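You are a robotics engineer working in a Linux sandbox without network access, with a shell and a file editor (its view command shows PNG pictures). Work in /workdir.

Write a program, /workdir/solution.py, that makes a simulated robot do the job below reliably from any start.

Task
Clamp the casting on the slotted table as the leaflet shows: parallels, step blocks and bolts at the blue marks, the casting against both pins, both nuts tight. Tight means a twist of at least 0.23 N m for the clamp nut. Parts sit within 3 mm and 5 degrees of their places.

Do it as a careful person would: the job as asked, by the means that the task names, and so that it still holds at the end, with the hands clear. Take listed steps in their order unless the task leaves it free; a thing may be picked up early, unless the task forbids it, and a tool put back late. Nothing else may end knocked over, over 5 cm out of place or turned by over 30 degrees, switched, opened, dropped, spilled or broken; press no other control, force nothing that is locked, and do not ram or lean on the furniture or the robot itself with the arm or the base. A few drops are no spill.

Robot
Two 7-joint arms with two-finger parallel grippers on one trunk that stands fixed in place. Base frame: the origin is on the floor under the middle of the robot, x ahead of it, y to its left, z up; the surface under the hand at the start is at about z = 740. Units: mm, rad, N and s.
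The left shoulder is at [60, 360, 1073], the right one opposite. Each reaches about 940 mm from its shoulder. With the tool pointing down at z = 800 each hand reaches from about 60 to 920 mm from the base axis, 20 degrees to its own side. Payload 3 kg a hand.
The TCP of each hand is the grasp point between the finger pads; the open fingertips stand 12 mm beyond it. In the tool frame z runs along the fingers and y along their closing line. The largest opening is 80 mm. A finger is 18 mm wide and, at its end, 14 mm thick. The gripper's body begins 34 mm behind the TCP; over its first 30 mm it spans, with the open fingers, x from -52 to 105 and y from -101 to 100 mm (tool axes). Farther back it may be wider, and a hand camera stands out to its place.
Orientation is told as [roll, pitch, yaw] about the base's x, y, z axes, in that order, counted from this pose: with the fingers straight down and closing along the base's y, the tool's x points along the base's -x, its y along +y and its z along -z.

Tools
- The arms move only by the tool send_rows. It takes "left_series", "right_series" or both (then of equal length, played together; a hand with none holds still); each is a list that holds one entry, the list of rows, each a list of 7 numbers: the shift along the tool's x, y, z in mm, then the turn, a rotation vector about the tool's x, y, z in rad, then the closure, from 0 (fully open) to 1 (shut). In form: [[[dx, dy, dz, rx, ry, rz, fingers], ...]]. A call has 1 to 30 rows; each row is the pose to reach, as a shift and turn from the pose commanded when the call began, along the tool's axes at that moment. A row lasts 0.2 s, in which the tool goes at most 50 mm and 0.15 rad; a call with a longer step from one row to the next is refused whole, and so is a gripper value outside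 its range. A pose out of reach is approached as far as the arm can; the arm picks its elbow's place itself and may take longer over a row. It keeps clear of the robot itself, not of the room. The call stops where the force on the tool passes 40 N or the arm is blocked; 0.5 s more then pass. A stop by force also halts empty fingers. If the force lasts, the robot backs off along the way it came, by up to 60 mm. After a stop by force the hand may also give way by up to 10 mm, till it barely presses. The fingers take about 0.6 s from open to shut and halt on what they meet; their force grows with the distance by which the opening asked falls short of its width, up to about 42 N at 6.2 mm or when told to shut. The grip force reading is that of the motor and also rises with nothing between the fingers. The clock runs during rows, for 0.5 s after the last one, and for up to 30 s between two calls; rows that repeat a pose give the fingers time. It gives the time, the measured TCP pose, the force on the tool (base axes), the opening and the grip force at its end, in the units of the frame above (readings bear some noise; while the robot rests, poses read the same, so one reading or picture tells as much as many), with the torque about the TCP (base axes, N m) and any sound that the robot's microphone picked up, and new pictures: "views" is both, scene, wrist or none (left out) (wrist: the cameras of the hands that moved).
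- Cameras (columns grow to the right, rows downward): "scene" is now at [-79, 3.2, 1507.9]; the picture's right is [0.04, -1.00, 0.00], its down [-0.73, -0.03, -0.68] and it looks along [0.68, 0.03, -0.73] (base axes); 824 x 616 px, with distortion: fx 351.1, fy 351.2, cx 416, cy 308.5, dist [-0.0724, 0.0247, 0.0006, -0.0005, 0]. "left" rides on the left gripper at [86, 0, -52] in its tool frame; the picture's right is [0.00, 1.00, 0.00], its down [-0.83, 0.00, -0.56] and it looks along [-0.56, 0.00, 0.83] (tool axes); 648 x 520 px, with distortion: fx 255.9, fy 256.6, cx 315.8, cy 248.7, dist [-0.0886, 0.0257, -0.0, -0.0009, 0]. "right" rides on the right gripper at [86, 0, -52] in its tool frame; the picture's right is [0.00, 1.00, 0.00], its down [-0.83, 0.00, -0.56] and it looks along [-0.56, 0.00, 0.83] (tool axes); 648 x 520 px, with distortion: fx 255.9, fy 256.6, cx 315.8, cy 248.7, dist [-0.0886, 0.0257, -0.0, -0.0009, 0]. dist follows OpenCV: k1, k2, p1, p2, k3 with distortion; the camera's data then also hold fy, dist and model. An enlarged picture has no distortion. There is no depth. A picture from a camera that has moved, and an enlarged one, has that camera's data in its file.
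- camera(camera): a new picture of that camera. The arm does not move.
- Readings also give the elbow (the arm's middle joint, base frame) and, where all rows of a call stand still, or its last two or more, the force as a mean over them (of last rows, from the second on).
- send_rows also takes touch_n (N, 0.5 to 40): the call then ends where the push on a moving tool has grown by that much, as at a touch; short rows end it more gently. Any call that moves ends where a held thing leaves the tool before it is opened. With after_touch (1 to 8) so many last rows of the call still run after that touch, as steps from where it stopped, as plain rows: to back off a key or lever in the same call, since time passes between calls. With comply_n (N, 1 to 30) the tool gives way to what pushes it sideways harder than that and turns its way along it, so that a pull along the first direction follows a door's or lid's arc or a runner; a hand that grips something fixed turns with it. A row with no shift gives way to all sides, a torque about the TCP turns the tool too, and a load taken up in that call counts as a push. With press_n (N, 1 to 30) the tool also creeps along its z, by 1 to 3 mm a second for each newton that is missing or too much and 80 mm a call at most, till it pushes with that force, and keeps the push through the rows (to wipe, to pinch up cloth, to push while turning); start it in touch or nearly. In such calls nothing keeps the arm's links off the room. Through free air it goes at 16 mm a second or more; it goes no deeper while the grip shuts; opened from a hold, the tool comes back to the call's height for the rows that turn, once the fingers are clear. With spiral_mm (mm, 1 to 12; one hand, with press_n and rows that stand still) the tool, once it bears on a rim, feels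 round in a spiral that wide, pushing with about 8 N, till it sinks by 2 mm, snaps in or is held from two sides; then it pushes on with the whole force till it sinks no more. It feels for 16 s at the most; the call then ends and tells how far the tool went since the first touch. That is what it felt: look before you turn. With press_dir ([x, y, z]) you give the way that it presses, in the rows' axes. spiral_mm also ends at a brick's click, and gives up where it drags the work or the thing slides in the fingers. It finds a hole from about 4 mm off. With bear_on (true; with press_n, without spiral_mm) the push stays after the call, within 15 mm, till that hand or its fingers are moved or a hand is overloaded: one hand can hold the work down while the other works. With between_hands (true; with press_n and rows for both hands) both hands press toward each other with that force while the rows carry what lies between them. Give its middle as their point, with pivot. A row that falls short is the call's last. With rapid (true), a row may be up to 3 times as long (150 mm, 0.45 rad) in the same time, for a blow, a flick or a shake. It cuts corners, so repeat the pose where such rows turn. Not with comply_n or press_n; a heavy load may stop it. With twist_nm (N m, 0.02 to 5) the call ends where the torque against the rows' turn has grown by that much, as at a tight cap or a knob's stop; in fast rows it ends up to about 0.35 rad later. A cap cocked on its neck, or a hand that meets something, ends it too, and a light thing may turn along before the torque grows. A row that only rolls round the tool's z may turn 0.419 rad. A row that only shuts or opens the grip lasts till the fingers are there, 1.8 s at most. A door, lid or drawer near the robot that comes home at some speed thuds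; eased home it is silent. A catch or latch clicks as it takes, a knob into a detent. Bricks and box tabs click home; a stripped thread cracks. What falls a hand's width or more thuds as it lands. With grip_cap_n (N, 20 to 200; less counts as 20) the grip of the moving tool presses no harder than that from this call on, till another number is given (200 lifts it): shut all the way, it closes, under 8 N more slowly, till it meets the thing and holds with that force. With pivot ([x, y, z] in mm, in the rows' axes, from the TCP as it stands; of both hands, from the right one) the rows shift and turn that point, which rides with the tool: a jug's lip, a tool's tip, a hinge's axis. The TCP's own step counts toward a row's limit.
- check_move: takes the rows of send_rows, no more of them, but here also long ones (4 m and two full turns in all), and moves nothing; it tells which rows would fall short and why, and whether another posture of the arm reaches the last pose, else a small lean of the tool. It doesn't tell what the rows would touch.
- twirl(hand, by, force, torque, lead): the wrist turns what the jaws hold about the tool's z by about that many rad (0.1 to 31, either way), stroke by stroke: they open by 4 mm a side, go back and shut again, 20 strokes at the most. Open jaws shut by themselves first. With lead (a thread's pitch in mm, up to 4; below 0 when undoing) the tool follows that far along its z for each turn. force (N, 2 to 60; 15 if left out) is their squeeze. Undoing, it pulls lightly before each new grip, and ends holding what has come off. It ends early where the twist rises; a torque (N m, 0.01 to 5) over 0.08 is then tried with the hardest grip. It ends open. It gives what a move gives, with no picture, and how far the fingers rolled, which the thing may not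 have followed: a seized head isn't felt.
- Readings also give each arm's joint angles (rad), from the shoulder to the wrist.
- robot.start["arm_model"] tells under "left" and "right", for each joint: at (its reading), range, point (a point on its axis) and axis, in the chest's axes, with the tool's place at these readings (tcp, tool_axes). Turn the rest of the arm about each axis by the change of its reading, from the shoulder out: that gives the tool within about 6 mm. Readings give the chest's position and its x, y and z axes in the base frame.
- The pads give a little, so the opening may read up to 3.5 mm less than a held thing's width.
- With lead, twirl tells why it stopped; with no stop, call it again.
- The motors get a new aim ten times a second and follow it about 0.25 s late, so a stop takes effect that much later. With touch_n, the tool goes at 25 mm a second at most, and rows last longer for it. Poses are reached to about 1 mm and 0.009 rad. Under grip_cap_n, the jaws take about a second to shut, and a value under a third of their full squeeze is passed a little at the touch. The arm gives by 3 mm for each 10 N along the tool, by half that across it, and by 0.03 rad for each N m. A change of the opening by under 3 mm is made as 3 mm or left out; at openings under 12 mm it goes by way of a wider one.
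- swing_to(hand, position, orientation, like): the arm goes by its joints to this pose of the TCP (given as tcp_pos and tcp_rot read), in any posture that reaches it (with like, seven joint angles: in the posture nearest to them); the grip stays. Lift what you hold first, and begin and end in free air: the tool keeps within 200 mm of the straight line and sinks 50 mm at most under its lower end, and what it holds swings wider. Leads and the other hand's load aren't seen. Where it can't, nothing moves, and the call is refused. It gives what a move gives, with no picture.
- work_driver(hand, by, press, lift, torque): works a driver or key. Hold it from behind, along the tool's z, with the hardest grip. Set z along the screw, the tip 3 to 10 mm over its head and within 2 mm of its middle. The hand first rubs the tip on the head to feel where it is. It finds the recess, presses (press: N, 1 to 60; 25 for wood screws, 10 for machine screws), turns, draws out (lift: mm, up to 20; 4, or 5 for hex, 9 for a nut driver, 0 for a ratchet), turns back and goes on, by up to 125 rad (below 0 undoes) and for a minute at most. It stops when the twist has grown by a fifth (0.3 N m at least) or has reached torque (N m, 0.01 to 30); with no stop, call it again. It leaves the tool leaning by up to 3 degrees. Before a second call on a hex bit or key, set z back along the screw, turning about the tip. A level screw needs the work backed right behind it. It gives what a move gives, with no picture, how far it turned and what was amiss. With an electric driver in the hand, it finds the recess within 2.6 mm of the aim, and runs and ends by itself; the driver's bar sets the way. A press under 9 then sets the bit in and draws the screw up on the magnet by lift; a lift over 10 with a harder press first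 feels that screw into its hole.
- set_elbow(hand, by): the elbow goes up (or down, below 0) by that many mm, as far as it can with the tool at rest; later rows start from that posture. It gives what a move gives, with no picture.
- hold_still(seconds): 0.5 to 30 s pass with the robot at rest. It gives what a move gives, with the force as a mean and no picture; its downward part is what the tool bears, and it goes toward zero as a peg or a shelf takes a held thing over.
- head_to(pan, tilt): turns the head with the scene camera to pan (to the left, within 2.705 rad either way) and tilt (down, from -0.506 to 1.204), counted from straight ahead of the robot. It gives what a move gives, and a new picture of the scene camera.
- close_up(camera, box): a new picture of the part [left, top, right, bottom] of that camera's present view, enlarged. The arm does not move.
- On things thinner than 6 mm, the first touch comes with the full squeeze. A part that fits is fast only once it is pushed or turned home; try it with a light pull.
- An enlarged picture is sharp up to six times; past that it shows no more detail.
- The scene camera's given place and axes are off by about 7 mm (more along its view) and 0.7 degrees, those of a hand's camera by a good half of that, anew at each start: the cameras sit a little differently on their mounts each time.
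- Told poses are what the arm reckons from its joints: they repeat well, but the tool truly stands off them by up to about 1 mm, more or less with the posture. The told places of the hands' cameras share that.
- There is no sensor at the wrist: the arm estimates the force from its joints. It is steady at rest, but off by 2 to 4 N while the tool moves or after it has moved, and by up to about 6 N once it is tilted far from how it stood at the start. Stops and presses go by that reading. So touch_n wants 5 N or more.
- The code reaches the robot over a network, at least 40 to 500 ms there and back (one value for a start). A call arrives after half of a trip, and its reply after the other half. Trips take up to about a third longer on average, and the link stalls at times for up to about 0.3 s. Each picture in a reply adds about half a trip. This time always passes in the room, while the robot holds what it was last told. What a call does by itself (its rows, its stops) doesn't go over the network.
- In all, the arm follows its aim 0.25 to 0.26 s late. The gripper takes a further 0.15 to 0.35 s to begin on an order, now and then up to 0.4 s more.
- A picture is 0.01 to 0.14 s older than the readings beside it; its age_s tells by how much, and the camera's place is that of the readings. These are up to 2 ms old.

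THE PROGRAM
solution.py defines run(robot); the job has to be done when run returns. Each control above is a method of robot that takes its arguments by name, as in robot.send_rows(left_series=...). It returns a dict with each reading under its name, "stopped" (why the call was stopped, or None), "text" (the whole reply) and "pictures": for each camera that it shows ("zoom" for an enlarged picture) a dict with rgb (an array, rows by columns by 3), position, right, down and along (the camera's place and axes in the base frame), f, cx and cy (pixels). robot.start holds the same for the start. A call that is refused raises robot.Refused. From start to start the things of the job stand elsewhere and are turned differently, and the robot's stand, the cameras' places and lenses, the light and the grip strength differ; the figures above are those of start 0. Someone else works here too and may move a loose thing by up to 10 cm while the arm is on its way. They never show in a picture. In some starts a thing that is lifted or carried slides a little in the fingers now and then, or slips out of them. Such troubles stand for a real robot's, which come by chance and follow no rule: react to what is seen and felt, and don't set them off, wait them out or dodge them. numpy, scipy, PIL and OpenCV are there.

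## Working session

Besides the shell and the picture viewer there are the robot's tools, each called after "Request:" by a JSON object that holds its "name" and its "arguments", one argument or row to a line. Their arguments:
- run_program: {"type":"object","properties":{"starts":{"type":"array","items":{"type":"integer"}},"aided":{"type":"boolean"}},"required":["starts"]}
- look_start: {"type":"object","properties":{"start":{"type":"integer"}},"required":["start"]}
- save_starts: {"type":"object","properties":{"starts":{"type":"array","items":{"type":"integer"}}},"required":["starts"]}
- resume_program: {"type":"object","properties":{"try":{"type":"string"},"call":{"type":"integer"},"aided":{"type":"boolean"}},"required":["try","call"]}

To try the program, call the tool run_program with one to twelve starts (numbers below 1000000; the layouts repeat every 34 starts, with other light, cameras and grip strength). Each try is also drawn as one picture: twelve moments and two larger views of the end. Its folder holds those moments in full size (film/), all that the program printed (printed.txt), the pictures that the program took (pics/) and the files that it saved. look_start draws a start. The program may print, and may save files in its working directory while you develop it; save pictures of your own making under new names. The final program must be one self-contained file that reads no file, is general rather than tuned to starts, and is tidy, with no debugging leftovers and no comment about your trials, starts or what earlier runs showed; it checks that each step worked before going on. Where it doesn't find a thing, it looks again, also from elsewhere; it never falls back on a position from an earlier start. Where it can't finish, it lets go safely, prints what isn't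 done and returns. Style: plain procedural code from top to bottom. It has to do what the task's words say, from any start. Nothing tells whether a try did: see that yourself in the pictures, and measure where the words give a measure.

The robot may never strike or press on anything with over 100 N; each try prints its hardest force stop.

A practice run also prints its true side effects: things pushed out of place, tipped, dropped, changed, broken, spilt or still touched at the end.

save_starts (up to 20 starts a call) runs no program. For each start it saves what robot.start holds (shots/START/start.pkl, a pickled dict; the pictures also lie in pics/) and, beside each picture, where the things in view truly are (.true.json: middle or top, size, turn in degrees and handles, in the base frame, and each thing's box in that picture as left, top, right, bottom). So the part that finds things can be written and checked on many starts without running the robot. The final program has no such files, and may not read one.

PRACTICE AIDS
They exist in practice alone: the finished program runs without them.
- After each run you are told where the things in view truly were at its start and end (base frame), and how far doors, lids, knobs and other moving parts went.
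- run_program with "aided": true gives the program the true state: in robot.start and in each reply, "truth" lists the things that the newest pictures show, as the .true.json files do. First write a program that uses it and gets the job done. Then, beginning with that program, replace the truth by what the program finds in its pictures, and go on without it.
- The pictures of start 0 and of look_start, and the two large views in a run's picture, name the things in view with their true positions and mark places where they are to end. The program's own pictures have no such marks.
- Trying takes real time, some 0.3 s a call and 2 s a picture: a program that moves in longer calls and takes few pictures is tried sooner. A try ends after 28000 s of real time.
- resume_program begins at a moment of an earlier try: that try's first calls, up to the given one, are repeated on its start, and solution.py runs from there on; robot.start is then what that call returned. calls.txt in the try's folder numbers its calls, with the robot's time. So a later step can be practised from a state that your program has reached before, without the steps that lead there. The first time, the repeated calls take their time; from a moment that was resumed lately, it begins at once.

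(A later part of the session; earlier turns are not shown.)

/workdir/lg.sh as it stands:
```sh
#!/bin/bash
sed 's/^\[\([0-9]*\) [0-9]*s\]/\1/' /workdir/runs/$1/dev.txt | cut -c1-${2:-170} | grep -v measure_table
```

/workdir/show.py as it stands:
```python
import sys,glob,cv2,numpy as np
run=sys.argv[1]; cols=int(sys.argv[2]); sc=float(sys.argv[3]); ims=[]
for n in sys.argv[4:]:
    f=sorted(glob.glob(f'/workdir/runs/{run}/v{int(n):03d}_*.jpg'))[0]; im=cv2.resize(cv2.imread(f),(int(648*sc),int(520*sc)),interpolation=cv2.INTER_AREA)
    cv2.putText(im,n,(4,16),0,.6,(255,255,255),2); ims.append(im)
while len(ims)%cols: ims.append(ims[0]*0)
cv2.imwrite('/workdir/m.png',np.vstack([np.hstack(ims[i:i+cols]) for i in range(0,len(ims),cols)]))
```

Request:
{"name": "run_program", "arguments": {
  "starts": [5,14,8,15],
  "aided": true
}}

```text
start 5: the program crashed; ended at 1533 s after 572 calls; force stops 0; side effects: none; picture: runs/017_start5/film.png
truly, at the start (base frame, mm): slotted table middle [621.0, 74.0, 756.0], turned -100.0 degrees; aluminium casting middle [717.0, 494.0, 765.0], turned -91.0 degrees; stop pin middle [451.0, 472.0, 763.0], turned 45.0 degrees; tee bolt middle [550.0, 388.0, 796.0], turned -89.0 degrees; steel parallel middle [754.0, -375.0, 761.0], turned -159.0 degrees; step block middle [811.0, 354.0, 768.0], turned 128.0 degrees; strap clamp middle [654.0, 410.0, 766.0], turned -89.0 degrees; clamp washer middle [636.0, 309.0, 762.0], turned -89.0 degrees; stop pin middle [579.0, -271.0, 775.0], turned -142.0 degrees; tee bolt middle [564.0, -216.0, 796.0], turned -115.0 degrees; steel parallel middle [734.0, -302.0, 761.0], turned 163.0 degrees; step block middle [809.0, -233.0, 773.0], turned -69.0 degrees; strap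 clamp middle [651.0, -277.0, 766.0], turned -115.0 degrees; clamp washer middle [675.0, -178.0, 762.0], turned -115.0 degrees; clamp nut middle [519.0, 325.0, 760.0], turned -11.0 degrees; clamp nut middle [637.0, -79.0, 754.0], turned 158.0 degrees
truly, at the end (base frame, mm): slotted table middle [621.0, 74.0, 756.0], turned -100.0 degrees; aluminium casting middle [622.0, 75.0, 806.0], turned -100.0 degrees; stop pin middle [659.0, 98.0, 783.0], turned 27.0 degrees; tee bolt middle [632.0, 133.0, 798.0], turned -105.0 degrees; step block middle [626.0, 174.0, 793.0], turned -100.0 degrees; strap clamp middle [634.0, 143.0, 820.0], turned 79.0 degrees; clamp washer middle [632.0, 134.0, 829.0], turned -114.0 degrees; stop pin middle [649.0, 39.0, 783.0], turned -98.0 degrees; tee bolt middle [611.0, 15.0, 798.0], turned -106.0 degrees; steel parallel middle [606.0, 77.0, 781.0], turned 80.0 degrees; step block middle [592.0, -21.0, 793.0], turned -100.0 degrees; strap clamp middle [609.0, 6.0, 820.0], turned -100.0 degrees; clamp washer middle [611.0, 15.0, 829.0], turned -50.0 degrees; clamp nut middle [632.0, 133.0, 840.0], turned 123.0 degrees; clamp nut middle [611.0, 15.0, 840.0], turned 23.0 degrees; clamp parts board middle [650.0, 365.0, 752.0], turned -89.0 degrees
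back parallel: 1.6 mm and 0.4 degrees from its place (0.90)
front parallel: 1.0 mm and 0.2 degrees from its place (0.94)
right pin: 0.4 mm and 0.1 degrees from its place (0.83)
left pin: 0.4 mm and 0.0 degrees from its place (0.86)
casting: 1.1 mm and 0.4 degrees from its place (0.84)
left bolt: 0.3 mm and 0.1 degrees from its place (0.81)
right bolt: 0.2 mm and 0.2 degrees from its place (0.80)
right step block: 0.5 mm and 0.2 degrees from its place (0.92)
left step block: 0.8 mm and 0.2 degrees from its place (0.91)
left strap: 0.4 mm and 0.1 degrees from its place (0.86)
right strap: 0.6 mm and 0.3 degrees from its place (0.85)
right washer: 0.3 mm and 0.1 degrees from its place (0.73)
left washer: 1.0 mm and 0.1 degrees from its place (0.82)
pull False [ 0.2 -0.1  0.8] [-0.9, 0.8, -1.3]
tight True 55.92
left nut: 0.5 mm and 0.1 degrees from its place (0.82)
pull True [-0.1  0.1  0.8] [1.0, 2.5, -0.9]
right nut: 0.7 mm and 0.1 degrees from its place (0.81)
Traceback (most recent call last):
  File "solution.py", line 1732, in run
    if 'experiment' in globals(): experiment()
                                  ~~~~~~~~~~^^
  File "solution.py", line 1739, in experiment
    set_fingers(hand,40); travel(hand,shift(*grip+[0,0,40])@turn('z',bearing(grip-job.shoulders[hand]))@POINTING_DOWN); centre_on(hand,grip)
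                          ~~~~~~^^^^^^^^^^^^^^^^^^^^^^^^^^^^^^^^^^^^^^^^^^^^^^^^^^^^^^^^^^^^^^^^^^^^^^^^^^^^^^^^^^^^^^
  File "solution.py", line 874, in travel
    raise Trouble(f"the {hand} hand did not get there")
<run_path>.Trouble: the right hand did not get there

start 14: the program ran to its end; ended at 2325 s after 1517 calls; force stops 0; side effects: none; picture: runs/017_start14/film.png
truly, at the start (base frame, mm): slotted table middle [738.0, -19.0, 756.0], turned -114.0 degrees; aluminium casting middle [885.0, 382.0, 764.0], turned 62.0 degrees; stop pin middle [616.0, 403.0, 763.0], turned -27.0 degrees; tee bolt middle [620.0, 306.0, 796.0], turned -90.0 degrees; steel parallel middle [852.0, -338.0, 745.0], turned -89.0 degrees; step block middle [877.0, 202.0, 761.0], turned -2.0 degrees; strap clamp middle [725.0, 327.0, 766.0], turned -90.0 degrees; clamp washer middle [705.0, 227.0, 762.0], turned -90.0 degrees; stop pin middle [683.0, -470.0, 763.0], turned 154.0 degrees; tee bolt middle [601.0, -356.0, 796.0], turned -86.0 degrees; steel parallel middle [767.0, -364.0, 761.0], turned -86.0 degrees; step block middle [764.0, -194.0, 769.0], turned -33.0 degrees; strap clamp middle [707.0, -369.0, 766.0], turned -86.0 degrees; clamp washer middle [681.0, -270.0, 762.0], turned -86.0 degrees; clamp nut middle [605.0, 252.0, 760.0], turned 36.0 degrees; clamp nut middle [612.0, -303.0, 760.0], turned 15.0 degrees
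truly, at the end (base frame, mm): slotted table middle [738.0, -19.0, 756.0], turned -114.0 degrees; aluminium casting middle [738.0, -20.0, 806.0], turned 66.0 degrees; stop pin middle [781.0, -5.0, 783.0], turned -47.0 degrees; tee bolt middle [761.0, 37.0, 797.0], turned -109.0 degrees; steel parallel middle [725.0, -12.0, 781.0], turned 66.0 degrees; step block middle [768.0, 77.0, 793.0], turned -114.0 degrees; strap clamp middle [760.0, 37.0, 820.0], turned 65.0 degrees; clamp washer middle [705.0, 227.0, 762.0], turned -90.0 degrees; stop pin middle [756.0, -60.0, 783.0], turned 151.0 degrees; tee bolt middle [713.0, -73.0, 797.0], turned -24.0 degrees; steel parallel middle [752.0, -25.0, 781.0], turned -114.0 degrees; step block middle [686.0, -105.0, 793.0], turned -114.0 degrees; strap clamp middle [764.0, 46.0, 833.0], turned 65.0 degrees; clamp washer middle [681.0, -270.0, 762.0], turned -86.0 degrees; clamp nut middle [605.0, 252.0, 760.0], turned 36.0 degrees; clamp nut middle [612.0, -303.0, 760.0], turned 15.0 degrees
back parallel: 0.4 mm and 0.1 degrees from its place (0.87)
front parallel: the fingers met something at the parallel
front parallel: 1.0 mm and 0.3 degrees from its place (0.92)
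right pin: 0.6 mm and 0.0 degrees from its place (0.85)
left pin: 0.8 mm and 0.0 degrees from its place (0.84)
casting: the casting does not come up against the pins
casting: 1.4 mm and 0.4 degrees from its place (0.74)
left bolt: 1.3 mm and 0.1 degrees from its place (0.81)
right bolt: 1.5 mm and 0.2 degrees from its place (0.77)
right step block: 0.3 mm and 0.2 degrees from its place (0.86)
left step block: 0.5 mm and 0.2 degrees from its place (0.90)
left strap: 2.7 mm and 0.4 degrees from its place (0.66)
left strap: the left strap does not sit in its place
left strap: the strap does not go down over the bolt
left strap: no strap was found
left strap: no strap was found
left strap: no strap was found
left strap: no strap was found
left strap: no strap was found
left strap: no strap was found
Not done: the left strap could not be put in its place

start 8: the program ran to its end; ended at 1893 s after 876 calls; force stops 0; side effects: none; picture: runs/017_start8/film.png
truly, at the start (base frame, mm): slotted table middle [759.0, -84.0, 756.0], turned -106.0 degrees; aluminium casting middle [901.0, 228.0, 767.0], turned -144.0 degrees; stop pin middle [569.0, 249.0, 763.0], turned -121.0 degrees; tee bolt middle [655.0, 217.0, 796.0], turned -85.0 degrees; steel parallel middle [879.0, -424.0, 749.0], turned 158.0 degrees; step block middle [901.0, 113.0, 773.0], turned 90.0 degrees; strap clamp middle [758.0, 247.0, 766.0], turned -85.0 degrees; clamp washer middle [747.0, 145.0, 762.0], turned -85.0 degrees; stop pin middle [676.0, -507.0, 763.0], turned 169.0 degrees; tee bolt middle [599.0, -381.0, 796.0], turned -89.0 degrees; steel parallel middle [799.0, -399.0, 761.0], turned -93.0 degrees; step block middle [743.0, -326.0, 773.0], turned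 -63.0 degrees; strap clamp middle [705.0, -400.0, 766.0], turned -89.0 degrees; clamp washer middle [683.0, -300.0, 762.0], turned -89.0 degrees; clamp nut middle [566.0, 127.0, 748.0], turned -146.0 degrees; clamp nut middle [622.0, -309.0, 760.0], turned -175.0 degrees
truly, at the end (base frame, mm): slotted table middle [759.0, -84.0, 756.0], turned -106.0 degrees; aluminium casting middle [760.0, -84.0, 806.0], turned -107.0 degrees; stop pin middle [800.0, -64.0, 783.0], turned 177.0 degrees; tee bolt middle [775.0, -26.0, 798.0], turned -112.0 degrees; steel parallel middle [745.0, -79.0, 781.0], turned -107.0 degrees; step block middle [777.0, 15.0, 793.0], turned -107.0 degrees; strap clamp middle [778.0, -18.0, 820.0], turned 74.0 degrees; clamp washer middle [776.0, -26.0, 829.0], turned -138.0 degrees; stop pin middle [783.0, -122.0, 783.0], turned -156.0 degrees; tee bolt middle [742.0, -141.0, 798.0], turned -22.0 degrees; steel parallel middle [773.0, -87.0, 781.0], turned -106.0 degrees; step block middle [720.0, -176.0, 793.0], turned -108.0 degrees; strap clamp middle [739.0, -149.0, 820.0], turned -106.0 degrees; clamp washer middle [741.0, -140.0, 829.0], turned -54.0 degrees; clamp nut middle [775.0, -26.0, 840.0], turned -24.0 degrees; clamp nut middle [742.0, -141.0, 840.0], turned -17.0 degrees
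back parallel: 0.6 mm and 0.2 degrees from its place (0.92)
front parallel: 1.2 mm and 0.1 degrees from its place (0.93)
right pin: 0.4 mm and 0.1 degrees from its place (0.83)
left pin: 0.9 mm and 0.0 degrees from its place (0.83)
casting: 0.9 mm and 0.5 degrees from its place (0.78)
left bolt: 1.7 mm and 0.2 degrees from its place (0.89)
right bolt: 0.5 mm and 0.2 degrees from its place (0.79)
right step block: 0.3 mm and 0.5 degrees from its place (0.93)
left step block: 0.1 mm and 0.2 degrees from its place (0.89)
left strap: 2.3 mm and 0.3 degrees from its place (0.87)
left strap: the left strap does not sit in its place
left strap: 2.2 mm and 0.7 degrees from its place (0.88)
left strap: the left strap does not sit in its place
left strap: 2.7 mm and 0.3 degrees from its place (0.88)
left strap: the left strap does not sit in its place
left strap: 1.6 mm and 0.3 degrees from its place (0.88)
right strap: 0.3 mm and 0.2 degrees from its place (0.84)
right washer: 0.5 mm and 0.1 degrees from its place (0.73)
left washer: 0.4 mm and 0.0 degrees from its place (0.80)
pull False [0.4 0.6 0.8] [-0.7, -0.3, -2.1]
left nut: 1.0 mm and 0.1 degrees from its place (0.83)
pull False [-0.4  0.   0.6] [-1.8, -2.2, -0.2]
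right nut: 0.8 mm and 0.0 degrees from its place (0.83)

start 15: the program ran to its end; ended at 1725 s after 748 calls; force stops 0; side effects: none; picture: runs/017_start15/film.png
truly, at the start (base frame, mm): slotted table middle [683.0, 16.0, 756.0], turned -85.0 degrees; aluminium casting middle [741.0, 365.0, 768.0], turned -92.0 degrees; stop pin middle [607.0, 444.0, 747.0], turned 13.0 degrees; tee bolt middle [550.0, 314.0, 796.0], turned -73.0 degrees; steel parallel middle [698.0, -400.0, 761.0], turned 55.0 degrees; step block middle [785.0, 270.0, 773.0], turned -116.0 degrees; strap clamp middle [645.0, 363.0, 766.0], turned -73.0 degrees; clamp washer middle [655.0, 261.0, 762.0], turned -73.0 degrees; stop pin middle [550.0, -355.0, 775.0], turned 5.0 degrees; tee bolt middle [539.0, -271.0, 796.0], turned -114.0 degrees; steel parallel middle [674.0, -368.0, 761.0], turned 70.0 degrees; step block middle [715.0, -281.0, 773.0], turned -6.0 degrees; strap clamp middle [628.0, -332.0, 766.0], turned -114.0 degrees; clamp washer middle [649.0, -232.0, 762.0], turned -114.0 degrees; clamp nut middle [519.0, 249.0, 754.0], turned 170.0 degrees; clamp nut middle [547.0, -209.0, 760.0], turned 130.0 degrees
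truly, at the end (base frame, mm): slotted table middle [683.0, 16.0, 756.0], turned -85.0 degrees; aluminium casting middle [683.0, 16.0, 806.0], turned 95.0 degrees; stop pin middle [714.0, 49.0, 783.0], turned 87.0 degrees; tee bolt middle [677.0, 76.0, 798.0], turned -91.0 degrees; steel parallel middle [698.0, 18.0, 781.0], turned 94.0 degrees; step block middle [663.0, 115.0, 793.0], turned -86.0 degrees; strap clamp middle [677.0, 85.0, 820.0], turned 92.0 degrees; clamp washer middle [677.0, 76.0, 829.0], turned -90.0 degrees; stop pin middle [719.0, -11.0, 783.0], turned 27.0 degrees; tee bolt middle [687.0, -44.0, 798.0], turned -91.0 degrees; steel parallel middle [669.0, 15.0, 781.0], turned 94.0 degrees; step block middle [678.0, -84.0, 793.0], turned -86.0 degrees; strap clamp middle [687.0, -52.0, 820.0], turned -84.0 degrees; clamp washer middle [686.0, -44.0, 829.0], turned 178.0 degrees; clamp nut middle [677.0, 76.0, 840.0], turned -70.0 degrees; clamp nut middle [687.0, -44.0, 840.0], turned -81.0 degrees
back parallel: 0.8 mm and 0.1 degrees from its place (0.92)
front parallel: 0.4 mm and 0.4 degrees from its place (0.90)
right pin: 0.3 mm and 0.0 degrees from its place (0.81)
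left pin: 0.4 mm and 0.0 degrees from its place (0.80)
casting: the casting does not come up against the pins
casting: 1.1 mm and 0.3 degrees from its place (0.76)
left bolt: 0.2 mm and 0.2 degrees from its place (0.82)
right bolt: 1.8 mm and 0.3 degrees from its place (0.86)
right step block: something is under the block
right step block: 0.4 mm and 0.4 degrees from its place (0.90)
left step block: 0.8 mm and 0.3 degrees from its place (0.89)
left strap: 0.6 mm and 0.2 degrees from its place (0.84)
right strap: 1.1 mm and 0.5 degrees from its place (0.80)
right washer: 2.4 mm and 0.1 degrees from its place (0.79)
right washer: the right washer does not sit in its place
right washer: 2.6 mm and 0.1 degrees from its place (0.80)
right washer: the right washer does not sit in its place
right washer: 1.6 mm and 0.0 degrees from its place (0.80)
left washer: 0.5 mm and 0.1 degrees from its place (0.75)
pull False [0.  0.2 0.6] [0.3, -0.1, -4.4]
left nut: 1.6 mm and 0.1 degrees from its place (0.81)
pull False [0.3 0.1 0.5] [0.0, -0.3, -2.0]
right nut: 0.7 mm and 0.0 degrees from its place (0.84)
```

```bash
cd /workdir; ./lg.sh 017_start5 190 | awk '$1>=430' | sed 's/  */ /g' | head -70; tail -1 runs/017_start*/dev.txt | grep END
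```

```text
432 lower 7.3
435 # pull False [ 0.2 -0.1 0.8] [-0.9, 0.8, -1.3]
440 twirl 5.201 4 tq 0.23 f [-0.9, 1.8, 0.5] off [1. 0.1 4. ] yaw 105.1 bolt[ 1.1 60.1 25. ]-5 strap[ 0.5 69.2 48. ]1 nut[ 1.1 60.1 73. ]-19
443 twirl 5.201 3 tq 0.05 f [-1.4, 1.7, 1.9] off [-0.3 1.3 3.9] yaw -12.8 bolt[ 0.1 60. 25. ]-5 strap[-0.6 70. 48. ]-0 nut[ 0.1 60. 72. ]43
446 twirl 5.201 3 tq 0.18 f [-0.6, -1.6, 0.8] off [ 0.5 -0.1 2. ] yaw 48.9 bolt[ 0.1 60. 25. ]-5 strap[-0.6 70. 48. ]-0 nut[ 0.1 60. 71. ]105
449 twirl 5.201 4 tq 0.13 f [-2.4, 0.0, 0.0] off [-1. 0.3 1.1] yaw 110.9 bolt[-0.9 59.8 25. ]-5 strap[-0.6 70. 48. ]-0 nut[-0.9 59.8 69. ]167
452 twirl 5.201 3 tq 0.07 f [-1.3, -1.7, 1.4] off [-0.7 -0.4 0.4] yaw -7.6 bolt[-1. 60.8 25. ]-5 strap[-0.6 70. 48. ]-0 nut[-1. 60.8 68. ]-131
455 twirl 5.201 3 tq 0.16 f [-0.5, 0.5, 0.5] off [-0.8 0.1 0.1] yaw 54.4 bolt[ 0.1 60. 26. ]-5 strap[-0.6 70. 48. ]-0 nut[ 0.1 60. 68. ]-69
458 twirl 5.201 3 tq 0.13 f [-1.4, -0.8, 1.1] off [-0.2 0.7 -0.1] yaw -63.5 bolt[ 0.1 60. 26. ]-6 strap[-0.6 70. 48. ]-1 nut[ 0.1 60. 68. ]-130
461 twirl 5.201 3 tq 0.06 f [-1.3, 0.5, 1.6] off [ 2.1 -0. 0.6] yaw -1.8 bolt[ 0.1 60. 26. ]-6 strap[ 0.4 70.2 48. ]-1 nut[ 0.1 60. 68. ]-133
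464 twirl 5.201 3 tq 0.09 f [-1.0, 1.4, 0.6] off [-0.2 -0.4 0.8] yaw 60.0 bolt[ 0.1 60. 26. ]-6 strap[ 0.4 70.2 48. ]-1 nut[ 0.1 60. 68. ]-133
467 twirl 5.201 3 tq 0.21 f [1.3, 0.5, -0.6] off [ 0.9 -1.6 0.2] yaw -58.1 bolt[ 0.1 60. 26. ]-6 strap[ 0.4 70.2 48. ]-1 nut[ 0.1 60. 68. ]-134
469 STOP twirl the twist at the wrist rose to the torque asked for
470 twirl 3.91 4 tq -0.02 f [-1.3, 0.2, -1.7] off [-0. -0. 0.7] yaw 76.4 bolt[ 0.1 60. 26. ]-6 strap[ 0.4 70.2 48. ]-1 nut[ 0.1 60. 68. ]-137
473 STOP send_rows stopped in row 3 (left hand): the torque grew by the amount asked; the commanded pose is now the measured one
474 # tight True 55.92
475 twirl None None tq 0.04 f [-0.9, 0.3, -0.5] off [ 0.2 0.5 -0.4] yaw 76.2 bolt[ 0.1 60. 26. ]-6 strap[ 0.4 70.2 48. ]-1 nut[ 0.1 60. 68. ]-137
477 # left nut: 0.5 mm and 0.1 degrees from its place (0.82)
479 ==== STEP right nut
485 stock v85 0.4s nut0.81 | nut err [-0.4 -0.5 0.4] tilt 88.4/90 dyaw 0.9
485 plan nut 0.0s None
485 plan nut 0.2s None
488 plan nut 4.4s left cost 27.3 w 28 open 40 at [ 0.4 11.4 5.2] lean 8/52
491 pick_up v87 nut 0.86 err [-0.5 -0.6 0.2] tilt 89.2/90 dyaw 0.1
498 hold v88 0.2s 0.84 moved [-0.6 0.2 -0.3] [-0. 2.4 -0. ] err [-0.1 -0.4 1. ] tilt 25.6/29 dyaw 18.7
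502 lower 0.7
512 stock v89 0.4s nut0.84 | nut err [-0.2 -0.2 0.2] tilt 2.3/0 dyaw 30.4
513 plan nut 0.7s right cost 4.5 w 28 open 40 at [ 0. 0. 15.3] lean 2/0
516 pick_up v91 nut 0.85 err [ 0. -0.3 0.4] tilt 2.7/0 dyaw 30.4
523 hold v92 0.3s 0.77 moved [-1.5 -0.5 0.5] [-0. 1.9 0. ] err [ 1.4 -0.1 -0.2] tilt 1.9/3 dyaw 30.9
523 over_bolt v92 bolt 0.67 err [ 0.1 0.1 -0.6] tilt 0.4/0 dyaw 0.2
528 lower 6.9
530 STOP send_rows stopped in row 6 (right hand): the torque grew by the amount asked; the commanded pose is now the measured one
531 # pull True [-0.1 0.1 0.8] [1.0, 2.5, -0.9]
536 twirl 5.201 3 tq 0.17 f [-0.5, 1.3, 0.6] off [0.2 1.2 4.1] yaw 132.8 bolt[ -0.3 -59.9 25. ]-5 strap[ 0.3 -68.9 48. ]1 nut[ -0.3 -59.9 74. ]30
539 twirl 5.201 3 tq 0.08 f [1.0, 1.7, 0.6] off [ 0.4 -0.1 4.9] yaw -165.1 bolt[ -0.3 -59.9 25. ]-5 strap[ 0.3 -68.9 48. ]-0 nut[ -0.3 -59.9 73. ]101
542 twirl 5.201 4 tq 0.06 f [-0.8, 1.6, 0.0] off [-0.1 0.1 2.7] yaw -103.4 bolt[ -0.3 -59.9 25. ]-5 strap[ 0.3 -68.9 48. ]-0 nut[ -0.3 -59.9 71. ]163
545 twirl 5.201 3 tq -0.08 f [0.5, 3.1, 0.0] off [ 0.8 -0. 1.7] yaw 138.3 bolt[ -0.3 -59.9 25. ]-5 strap[ 0.3 -68.9 48. ]-0 nut[ -0.3 -59.9 70. ]-135
548 twirl 5.201 3 tq 0.01 f [-0.2, 0.8, 1.2] off [-0.7 -0.2 -0.3] yaw -159.7 bolt[ -0.3 -59.9 25. ]-5 strap[ 0.3 -68.9 48. ]-0 nut[ -0.3 -59.9 69. ]-73
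551 twirl 5.201 4 tq 0.04 f [0.1, 1.5, 1.1] off [ 0.6 -1.2 -1.2] yaw -98.0 bolt[ -0.3 -59.9 25. ]-2 strap[ 0.3 -68.9 48. ]-0 nut[ -0.3 -59.9 68. ]-4
554 twirl 5.201 3 tq 0.03 f [0.6, 2.3, 1.0] off [ 0.2 -0. 0.5] yaw 143.8 bolt[ -0.3 -59.9 26. ]-5 strap[ 0.3 -68.9 48. ]-0 nut[ -0.3 -59.9 68. ]135
557 twirl 5.201 3 tq 0.1 f [0.0, 2.3, 0.1] off [-0.5 0.1 -0.8] yaw -153.7 bolt[ -0.3 -59.9 26. ]-6 strap[ 0.3 -68.9 48. ]-0 nut[ -0.3 -59.9 68. ]128
560 twirl 5.201 3 tq 0.02 f [0.2, 0.9, 0.9] off [ 0.1 1. -0.2] yaw 88.4 bolt[ -0.3 -59.9 26. ]-6 strap[ 0.3 -68.9 48. ]-0 nut[ -0.3 -59.9 68. ]127
563 twirl 5.201 3 tq -0.07 f [-0.6, 2.2, -0.5] off [ 0.2 0.4 -0.3] yaw 150.3 bolt[ -0.3 -59.9 26. ]-6 strap[ -0.7 -69.1 48. ]-0 nut[ -0.3 -59.9 68. ]124
566 twirl 5.201 3 tq -0.01 f [-0.4, 0.5, 0.2] off [-0. 0.3 -0.2] yaw -146.7 bolt[ -0.3 -59.9 26. ]-6 strap[ -0.7 -69.1 48. ]-0 nut[ -0.3 -59.9 68. ]123
568 # right nut: 0.7 mm and 0.1 degrees from its place (0.81)
572 Traceback (most recent call last):
 File "solution.py", line 1732, in run
 if 'experiment' in globals(): experiment()
 ~~~~~~~~~~^^
 File "solution.py", line 1739, in experiment
 set_fingers(hand,40); travel(hand,shift(*grip+[0,0,40])@turn('z',bearing(grip-job.shoulders[hand]))@POINTING_DOWN); centre_on(hand,grip)
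 ~~~~~~^^^^^^^^^^^^^^^^^^^^^^^^^^^^^^^^^^^^^^^^^^^^^^^^^^^^^^^^^^^^^^^^^^^^^^^^^^^^^^^^^^^^^^
 File "solution.py", line 874, in travel
 raise Trouble(f"the {hand} hand did not get there")
<run_path>.Trouble: the right hand did not get there
572 END 1532.5 cpu 46.739768986 MB 612tail: option used in invalid context -- 1
```

```bash
cd /workdir; ./lg.sh 017_start14 150 | awk '/STEP casting/,/no strap/' | sed 's/  */ /g' | grep -v "^[0-9]* stock v[0-9]* [0-9.]*s [^|]*$" | head -80; tail -n 4 runs/017_start5/calls.txt | cut -c1-400
```

```text
222 ==== STEP casting
228 stock v46 0.4s casting0.77 | casting err [-0.5 0.6 0.1] tilt 10.1/10 dyaw -0.0
228 plan casting 0.1s None
229 plan casting 0.7s left cost 16.9 w 34 open 46 at [ 0.1 -0.3 41.5] lean 20/30
232 pick_up v48 casting 0.80 err [-0.2 0.7 0.2] tilt 9.5/10 dyaw -0.4
239 hold v49 0.5s 0.85 moved [-0.7 0.5 -0.7] [ 0.1 1.5 -0.4] err [0.4 0.6 0.3] tilt 1.7/1 dyaw -0.7
244 lower 1.0
252 stock v50 0.4s casting0.82 | casting err [ 0.8 -0. -0.3] tilt 0.6/0 dyaw 0.3
255 plan casting 3.7s right cost 5.0 w 52 open 64 at [-0.4 0. 17.7] lean 6/5
258 pick_up v52 casting 0.82 err [0.5 0.5 0.1] tilt 0.4/0 dyaw 0.0
265 hold v53 0.4s 0.79 moved [-0.6 -0.1 -0.4] [-0.1 0.4 -0.1] err [ 0.1 1.9 -0.5] tilt 0.4/0 dyaw -0.2
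270 lower -0.4
272 # casting: the casting does not come up against the pins
279 stock v54 0.2s casting0.78 | casting err [0.3 0.3 0.4] tilt 0.5/0 dyaw -0.6
280 plan casting 1.7s right cost 4.1 w 52 open 64 at [-0.3 0. 16.2] lean 5/5
283 pick_up v56 casting 0.77 err [0.6 0.7 0.1] tilt 0.6/0 dyaw -0.5
290 hold v57 0.4s 0.81 moved [-0.4 -0.1 -0.5] [-0.2 0.1 0.2] err [ 0.2 2.1 -0.3] tilt 0.1/0 dyaw 0.3
295 lower 0.1
300 # casting: 1.4 mm and 0.4 degrees from its place (0.74)
302 ==== STEP left bolt
308 stock v59 0.5s washer0.74 strap0.72 bolt0.74 nut0.79 | bolt err [ 0.1 0.5 -0.6] tilt 0.2/0 dyaw -4.4
309 plan bolt 2.0s left cost 5.2 w 10 open 22 at [-5.2 0. 76.4] lean 10/10
312 pick_up v61 bolt 0.77 err [ 0.2 0.3 -0.4] tilt 0.4/0 dyaw -4.3
319 hold v62 0.3s 0.85 moved [-0.1 0.9 0.3] [ 0.1 -0.2 -0.1] err [-0.1 -0.1 0.7] tilt 0.2/0 dyaw -4.4
324 lower -0.1
335 # left bolt: 1.3 mm and 0.1 degrees from its place (0.81)
337 ==== STEP right bolt
343 stock v64 0.4s washer0.84 strap0.67 nut0.81 bolt0.71 | bolt err [-0.2 0.7 -0.1] tilt 0.4/0 dyaw -3.0
344 plan bolt 1.9s right cost 4.4 w 10 open 22 at [ 0. 0. 54.4] lean 0/0
347 pick_up v66 bolt 0.77 err [0.2 0.5 0. ] tilt 0.4/0 dyaw -2.7
354 hold v67 0.2s 0.80 moved [-0.1 -0.5 0.1] [ 0.2 0.2 -0. ] err [-0.1 0.7 0.8] tilt 0.2/1 dyaw -1.5
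359 lower 0.8
370 # right bolt: 1.5 mm and 0.2 degrees from its place (0.77)
372 ==== STEP right step block
378 stock v69 0.6s block0.78 | block err [ 0.2 0.8 -0. ] tilt 18.8/20 dyaw -2.0
379 plan block 2.3s right cost 7.9 w 36 open 56 at [ 6. 1. 29.9] lean 22/5
382 pick_up v71 block 0.90 err [-0.3 1.7 -0.4] tilt 19.7/20 dyaw -2.8
389 hold v72 0.3s 0.89 moved [-0.3 -0.5 -0.1] [ 0.1 -0.1 0.2] err [0.5 1.9 0.2] tilt 0.4/1 dyaw 0.3
394 lower -0.2
397 # right step block: 0.3 mm and 0.2 degrees from its place (0.86)
399 ==== STEP left step block
405 stock v74 0.5s block0.69 | block err [ 0.3 0.4 -0.4] tilt 0.5/0 dyaw -0.6
406 plan block 1.6s left cost 15.6 w 48 open 60 at [ 0. 0.8 16.9] lean 15/15
409 pick_up v76 block 0.76 err [ 0.6 0.8 -0.2] tilt 0.2/0 dyaw -0.3
416 hold v77 0.3s 0.91 moved [-0.7 0.8 -0.5] [-0.3 0.3 0.1] err [ 0.6 -0.6 0.8] tilt 0.4/0 dyaw -0.3
421 lower 0.3
424 # left step block: 0.5 mm and 0.2 degrees from its place (0.90)
426 ==== STEP left strap
432 stock v79 0.5s washer0.74 strap0.71 | strap err [ 1.1 0.3 -2.5] tilt 1.3/0 dyaw -0.3
433 plan strap 1.7s left cost 11.1 w 26 open 38 at [-4.7 0. 10.8] lean 4/5
436 pick_up v81 strap 0.58 err [ 0.9 0.2 -1.9] tilt 1.3/0 dyaw 0.4
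444 hold v82 0.3s 0.56 moved [-9.1 0.2 0.7] [0.1 0.1 0.2] err [ 3.1 7.3 -4.6] tilt 0.2/2 dyaw -0.2
444 over_bolt v82 bolt 0.78 err [-1.4 -0.6 -0.3] tilt 0.1/0 dyaw -3.9
450 lower -3.2
453 # left strap: 2.7 mm and 0.4 degrees from its place (0.66)
453 # left strap: the left strap does not sit in its place
460 stock v84 0.4s | strap err [2.3 6. 0.7] tilt 0.3/0 dyaw 1.1
468 stock v86 0.5s strap0.81 | strap err [0.2 0.8 0.7] tilt 0.7/0 dyaw -0.3
469 plan strap 0.7s right cost 12.8 w 26 open 38 at [-5.9 0. 9.3] lean 15/15
472 pick_up v88 strap 0.89 err [-0.1 0.6 0.4] tilt 0.4/0 dyaw -0.3
480 hold v89 0.3s 0.83 moved [-0.6 -0.5 0.9] [-0.1 0.3 0.2] err [ 0.7 1.7 -0.3] tilt 0.6/0 dyaw -0.2
480 over_bolt v89 bolt 0.49 err [-0.7 0.3 -0.2] tilt 0.2/0 dyaw -3.9
486 lower 17.1
486 # left strap: the strap does not go down over the bolt
495 stock v90 0.3s | strap err [ 0.6 1.1 41.4] tilt 1.9/0 dyaw -1.9
531 stock v100 1.9s strap0.31 | strap err [-251. 435.2 -81.1] tilt 85.1/0 dyaw 24.8
537 stock v102 1.3s | strap err [-251.5 369.1 -78.9] tilt 109.4/0 dyaw 24.4
559 stock v108 1.4s strap0.35 strap0.31 | strap err [-252. 459.2 -80.3] tilt 101.1/0 dyaw 23.9
565 stock v110 1.2s nut0.69 | strap err [-246. 129.9 -69.9] tilt 178.4/0 dyaw 24.6
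571 stock v112 1.0s | strap err [-253. 396.1 -75.3] tilt 105.3/0 dyaw 21.3
583 stock v116 1.2s washer0.79 nut0.73 | strap err [-248.8 197.6 -61.9] tilt 178.7/0 dyaw 24.5
605 stock v122 0.4s | strap err [-240.1 412.3 -75. ] tilt 160.1/0 dyaw 26.4
619 stock v126 0.4s | strap err [-236.2 -610.2 -65.4] tilt 90.7/0 dyaw 25.0
647 stock v134 1.6s nut0.66 | strap err [-250.5 -238.3 -57.1] tilt 175.0/0 dyaw 25.0
661 stock v138 1.3s | strap err [242.9 535. -85.8] tilt 4.4/0 dyaw 24.6
661 # left strap: no strap was found
569 1524.2 s send_rows
570 1525.6 s swing_to
571 1527.0 s send_rows
572 1532.5 s send_rows
```

```bash
cd /workdir; python3 show.py 017_start14 3 0.7 79 81 82 83 84 55
```

```text
(no output)
```

View /workdir/m.png

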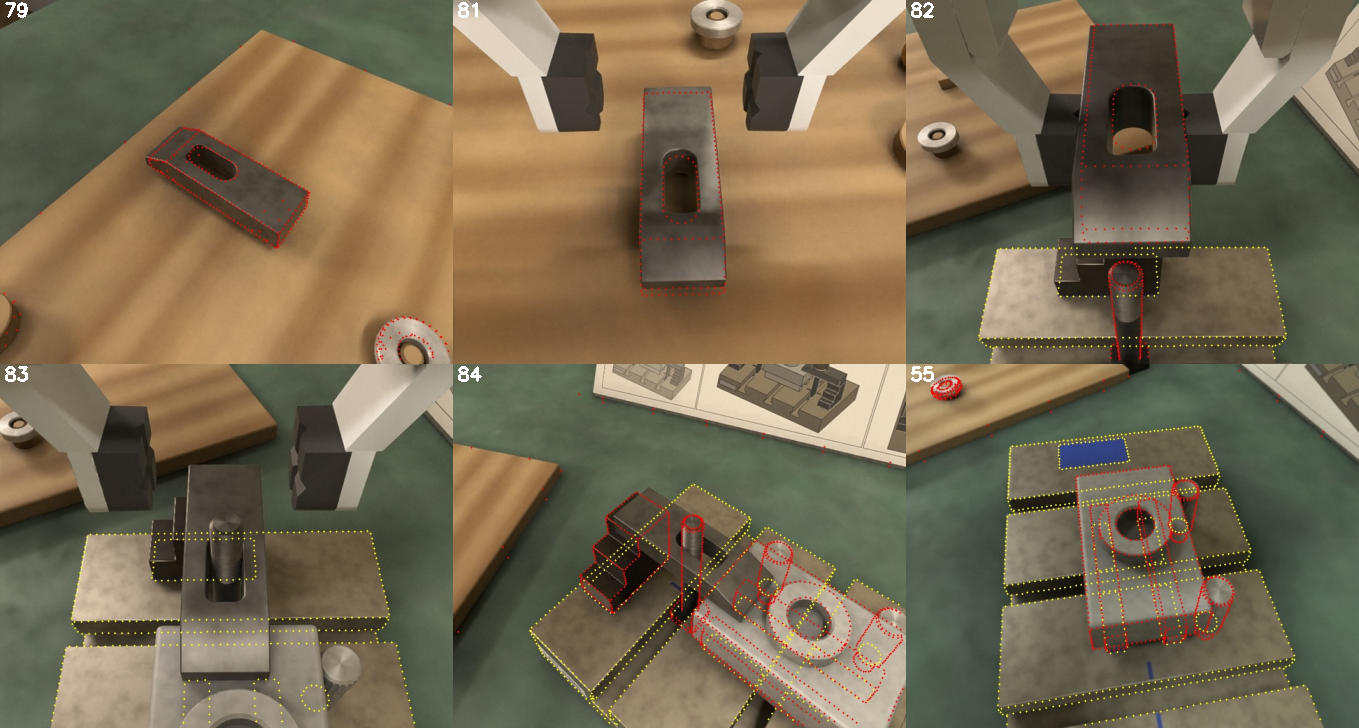

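```bash
cd /workdir; ./lg.sh 017_start15 150 | awk '/STEP right step block/,/STEP left step/' | sed 's/  */ /g' | head -20; ./lg.sh 017_start15 150 | grep -E "plan pin|lower|twirl|pull" | sed 's/  */ /g' | sed -n '3,8p;24,36p'; for s in 8 14 15; do tail -n 1 runs/017_start$s/dev.txt; done; ls runs/017_start5/film | tail -3; ./lg.sh 017_start8 150 | grep -E "NOTE|plan" | sed 's/  */ /g' | head -50
```

```text
304 ==== STEP right step block
310 stock v58 0.4s block0.62 strap0.75 | block err [-0.5 0.6 1.1] tilt 0.3/0 dyaw -0.3
311 plan block 2.4s right cost 6.9 w 24 open 36 at [-2.4 0. 29.3] lean 5/5
314 pick_up v60 block 0.85 err [-0.4 1.1 0.1] tilt 0.9/0 dyaw -0.4
321 hold v61 0.2s 0.90 moved [ 0.8 0.4 -0. ] [ 0.1 -0.4 -0.1] err [1.1 0.5 0.1] tilt 0.6/1 dyaw -0.4
324 lower 4.0
324 # right step block: something is under the block
328 lower 8.2
336 stock v62 0.4s washer0.73 block0.90 | block err [-0. 0.4 0.1] tilt 0.2/0 dyaw 0.0
337 plan block 2.2s right cost 5.7 w 36 open 48 at [ 6. 0. 28.4] lean 0/0
340 pick_up v64 block 0.93 err [-0.9 0.6 -0.2] tilt 0.3/0 dyaw 0.2
347 hold v65 0.3s 0.92 moved [-0.5 0.3 -0.9] [ 0.3 0.3 -0. ] err [ 0.1 1.4 -0.4] tilt 0.3/1 dyaw 0.6
352 lower 0.5
355 # right step block: 0.4 mm and 0.4 degrees from its place (0.90)
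357 ==== STEP left step block
103 plan pin 1.0s right cost 4.4 w 14 open 26 at [-0.3 0.1 32.9] lean 5/5
119 lower -0.4
131 plan pin 0.8s left cost 21.1 w 14 open 26 at [-2.3 9.4 41.4] lean 49/40
148 lower 0.4
175 lower 0.6
202 lower 0.5
614 twirl 5.201 4 tq 0.25 f [0.3, -0.4, -1.4] off [0. 0.2 1.7] yaw 102.1 bolt[-0.7 60. 25. ]-6 strap[-0.9 69. 48. ]-1 nut[-1.6 60.1 69. ]-36
617 twirl 5.201 3 tq 0.2 f [-0.8, -1.9, -2.2] off [0. 0.7 0.7] yaw -15.7 bolt[-1.6 60.1 25. ]-6 strap[-0.9 69. 48. ]-1 nut[-1.6 60.1 68. ]26
620 twirl 5.201 3 tq 0.25 f [-1.3, -1.3, -1.5] off [-0.9 -0.4 -1.2] yaw 45.8 bolt[-1.6 60.1 26. ]-6 strap[-0.9 69. 48. ]-1 nut[-1.6 60.1 68. ]90
623 twirl 5.201 4 tq 0.27 f [-1.3, 0.0, -1.7] off [-0.5 -0.2 0.3] yaw 107.7 bolt[-1.6 60.1 26. ]-6 strap[-0.9 69. 48. ]-2 nut[-1.6 60.1 68. ]25
626 twirl 5.201 3 tq 0.2 f [-1.1, 1.4, -0.4] off [-0.9 -0.1 0.7] yaw -9.9 bolt[-1.6 60.1 26. ]-6 strap[-0.9 69. 48. ]-2 nut[-1.6 60.1 68. ]23
629 twirl 5.201 3 tq 0.14 f [-1.1, 2.7, -1.9] off [-0.8 -0.5 1.2] yaw 53.1 bolt[-1.6 60.1 26. ]-6 strap[-0.9 69. 48. ]-2 nut[-1.6 60.1 68. ]19
632 twirl 5.201 4 tq 0.14 f [0.5, 0.2, -2.7] off [-1. 0.4 0.8] yaw 115.2 bolt[-1.6 60.1 26. ]-6 strap[-0.9 69. 48. ]-3 nut[-1.6 60.1 68. ]18
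635 twirl 5.201 3 tq 0.22 f [0.3, 0.4, -2.6] off [-2.1 -0. 0.8] yaw -2.4 bolt[-1.6 60.1 26. ]-6 strap[-0.9 69. 48. ]-3 nut[-1.6 60.1 68. ]17
662 lower 7.0
665 # pull False [0.3 0.1 0.5] [0.0, -0.3, -2.0]
670 twirl 5.201 3 tq 0.25 f [0.4, 1.8, -0.8] off [-0.2 -0.9 5.7] yaw 150.6 bolt[ -0.4 -60.4 25. ]-6 strap[ -0. -68.5 48. ]1 nut[ -0.4 -60.4 73.
673 twirl 5.201 3 tq 0.1 f [0.9, 0.7, -0.8] off [ 0.3 -1.1 3.4] yaw -147.7 bolt[ -1.4 -60.3 25. ]-6 strap[ -0. -68.5 48. ]1 nut[ -1.4 -60.3 72.
676 twirl 5.201 3 tq 0.09 f [-1.2, -0.5, -1.6] off [-0.7 -0.3 2.5] yaw 94.6 bolt[ -1.4 -60.3 25. ]-6 strap[ -1. -68.4 48. ]1 nut[ -1.4 -60.3 71
[876 2039s] END 1892.9 cpu 75.511003338 MB 601
[1517 1522s] END 2325.4 cpu 263.586268797 MB 640
[748 1928s] END 1725.0 cpu 54.794425358 MB 588
09_1035s.png
10_1315s.png
11_1533s.png
51 plan parallel 1.6s right cost 6.1 w 10 open 22 at [-1.3 0. 16.4] lean 10/10
200 plan parallel 0.7s right cost 13.7 w 10 open 22 at [ 0.8 0. 19.9] lean 20/20
230 plan pin 1.3s right cost 5.4 w 14 open 26 at [-1.4 0.1 46.4] lean 5/5
260 plan pin 3.2s right cost 9.9 w 14 open 26 at [-0.6 -0.8 32.8] lean 20/20
287 plan casting 0.1s None
288 plan casting 0.6s left cost 20.7 w 34 open 46 at [-0.3 0.3 40.2] lean 23/35
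314 plan casting 4.0s right cost 4.7 w 52 open 64 at [-0.3 0. 16.2] lean 5/5
343 plan bolt 2.1s left cost 9.4 w 10 open 22 at [-5.1 1.4 78.1] lean 15/15
377 plan bolt 2.2s right cost 4.6 w 10 open 22 at [ 0. 0. 54.4] lean 0/0
412 plan block 2.6s right cost 5.8 w 36 open 48 at [ 6. 0. 28.4] lean 1/0
438 plan block 0.0s None
439 plan block 1.2s left cost 14.1 w 24 open 36 at [ 5.4 0. 19.2] lean 30/30
463 plan block 2.0s left cost 12.7 w 24 open 36 at [-9.6 0. 19.1] lean 21/20
491 plan strap 0.0s None
492 plan strap 1.1s left cost 5.1 w 26 open 38 at [-5.1 0. 15.4] lean 0/0
518 plan strap 3.2s right cost 11.2 w 26 open 38 at [-6.9 0. 16.7] lean 10/10
545 plan strap 0.7s right cost 9.0 w 26 open 38 at [-6.1 0. 9.2] lean 20/20
572 plan strap 0.7s right cost 9.0 w 26 open 38 at [-6.1 0. 9.2] lean 20/20
599 plan strap 0.8s right cost 9.0 w 26 open 38 at [-6.1 0. 9.2] lean 20/20
626 plan strap 1.3s right cost 5.0 w 26 open 38 at [-5.1 0. 9.4] lean 0/0
654 plan washer 0.8s right cost 8.4 w 25 open 37 at [ 0. 0. 11.5] lean 1/0
682 plan washer 0.7s left cost 14.4 w 25 open 37 at [ 0.4 2.2 13.9] lean 22/20
711 plan nut 2.8s right cost 11.4 w 28 open 40 at [ 0. 0. 15.3] lean 1/0
775 plan nut 0.7s right cost 4.2 w 28 open 40 at [ 0. 0. 13.8] lean 2/0
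```

```bash
cd /workdir; ./lg.sh 017_start8 150 | sed 's/  */ /g' | awk '$1<=200' | grep stock; python3 show.py 017_start8 3 0.7 11 12 20 21 22 23
```

```text
34 stock v11 7.8s block0.95 parallel0.94 strap0.88 pin0.88 washer0.87 nut0.83 bolt0.73 bolt0.69 
42 stock v13 4.2s pin0.89 washer0.86 strap0.84 casting0.83 block0.72 
50 stock v15 0.3s parallel0.93 strap0.88 bolt0.42 | parallel err [-1. 1.2 1. ] tilt 0.6/0 dyaw -0.5
77 stock v20 0.3s block0.94 strap0.88 pin0.88 washer0.87 nut0.83 bolt0.74 bolt0.73 
83 stock v22 1.2s block0.90 washer0.82 nut0.90 pin0.89 washer0.79 strap0.76 casting0.84 block0.79 nut0.89 
91 stock v24 0.7s pin0.90 washer0.86 strap0.85 casting0.82 block0.76 
99 stock v26 0.2s block0.90 strap0.88 pin0.85 bolt0.57 
107 stock v28 0.5s pin0.90 washer0.86 strap0.80 casting0.80 block0.76 
115 stock v30 1.0s block0.79 strap0.89 pin0.79 washer0.64 nut0.89 bolt0.74 bolt0.67 
121 stock v32 1.5s washer0.64 washer0.76 casting0.57 block0.73 nut0.58 
129 stock v34 0.6s pin0.83 washer0.87 strap0.90 casting0.84 block0.76 nut0.67 parallel0.36 
135 stock v36 0.6s parallel0.38 | parallel err [-259.5 505.3 -29.6] tilt 82.8/0 dyaw 15.7
141 stock v38 0.6s | parallel err [-264.6 417.5 -9.3] tilt 11.9/0 dyaw 18.7
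149 stock v40 0.8s block0.85 strap0.77 pin0.82 washer0.64 nut0.89 bolt0.74 bolt0.41 
157 stock v42 0.4s strap0.90 casting0.85 
165 stock v44 1.7s block0.87 strap0.44 pin0.83 washer0.67 bolt0.78 bolt0.68 strap0.43 parallel0.33 
171 stock v46 0.2s | parallel err [-359. -123.4 -4.8] tilt 113.9/0 dyaw 24.2
177 stock v48 3.4s block0.91 bolt0.78 bolt0.58 washer0.78 casting0.85 block0.81 nut0.84 nut0.90 washer0.80 strap0.76 
185 stock v50 1.0s pin0.80 washer0.84 strap0.86 casting0.80 block0.76 nut0.47 
193 stock v52 1.0s pin0.86 parallel0.73 
199 stock v54 0.2s parallel0.88 | parallel err [-0.5 1. 0.3] tilt 0.2/0 dyaw -0.8
```

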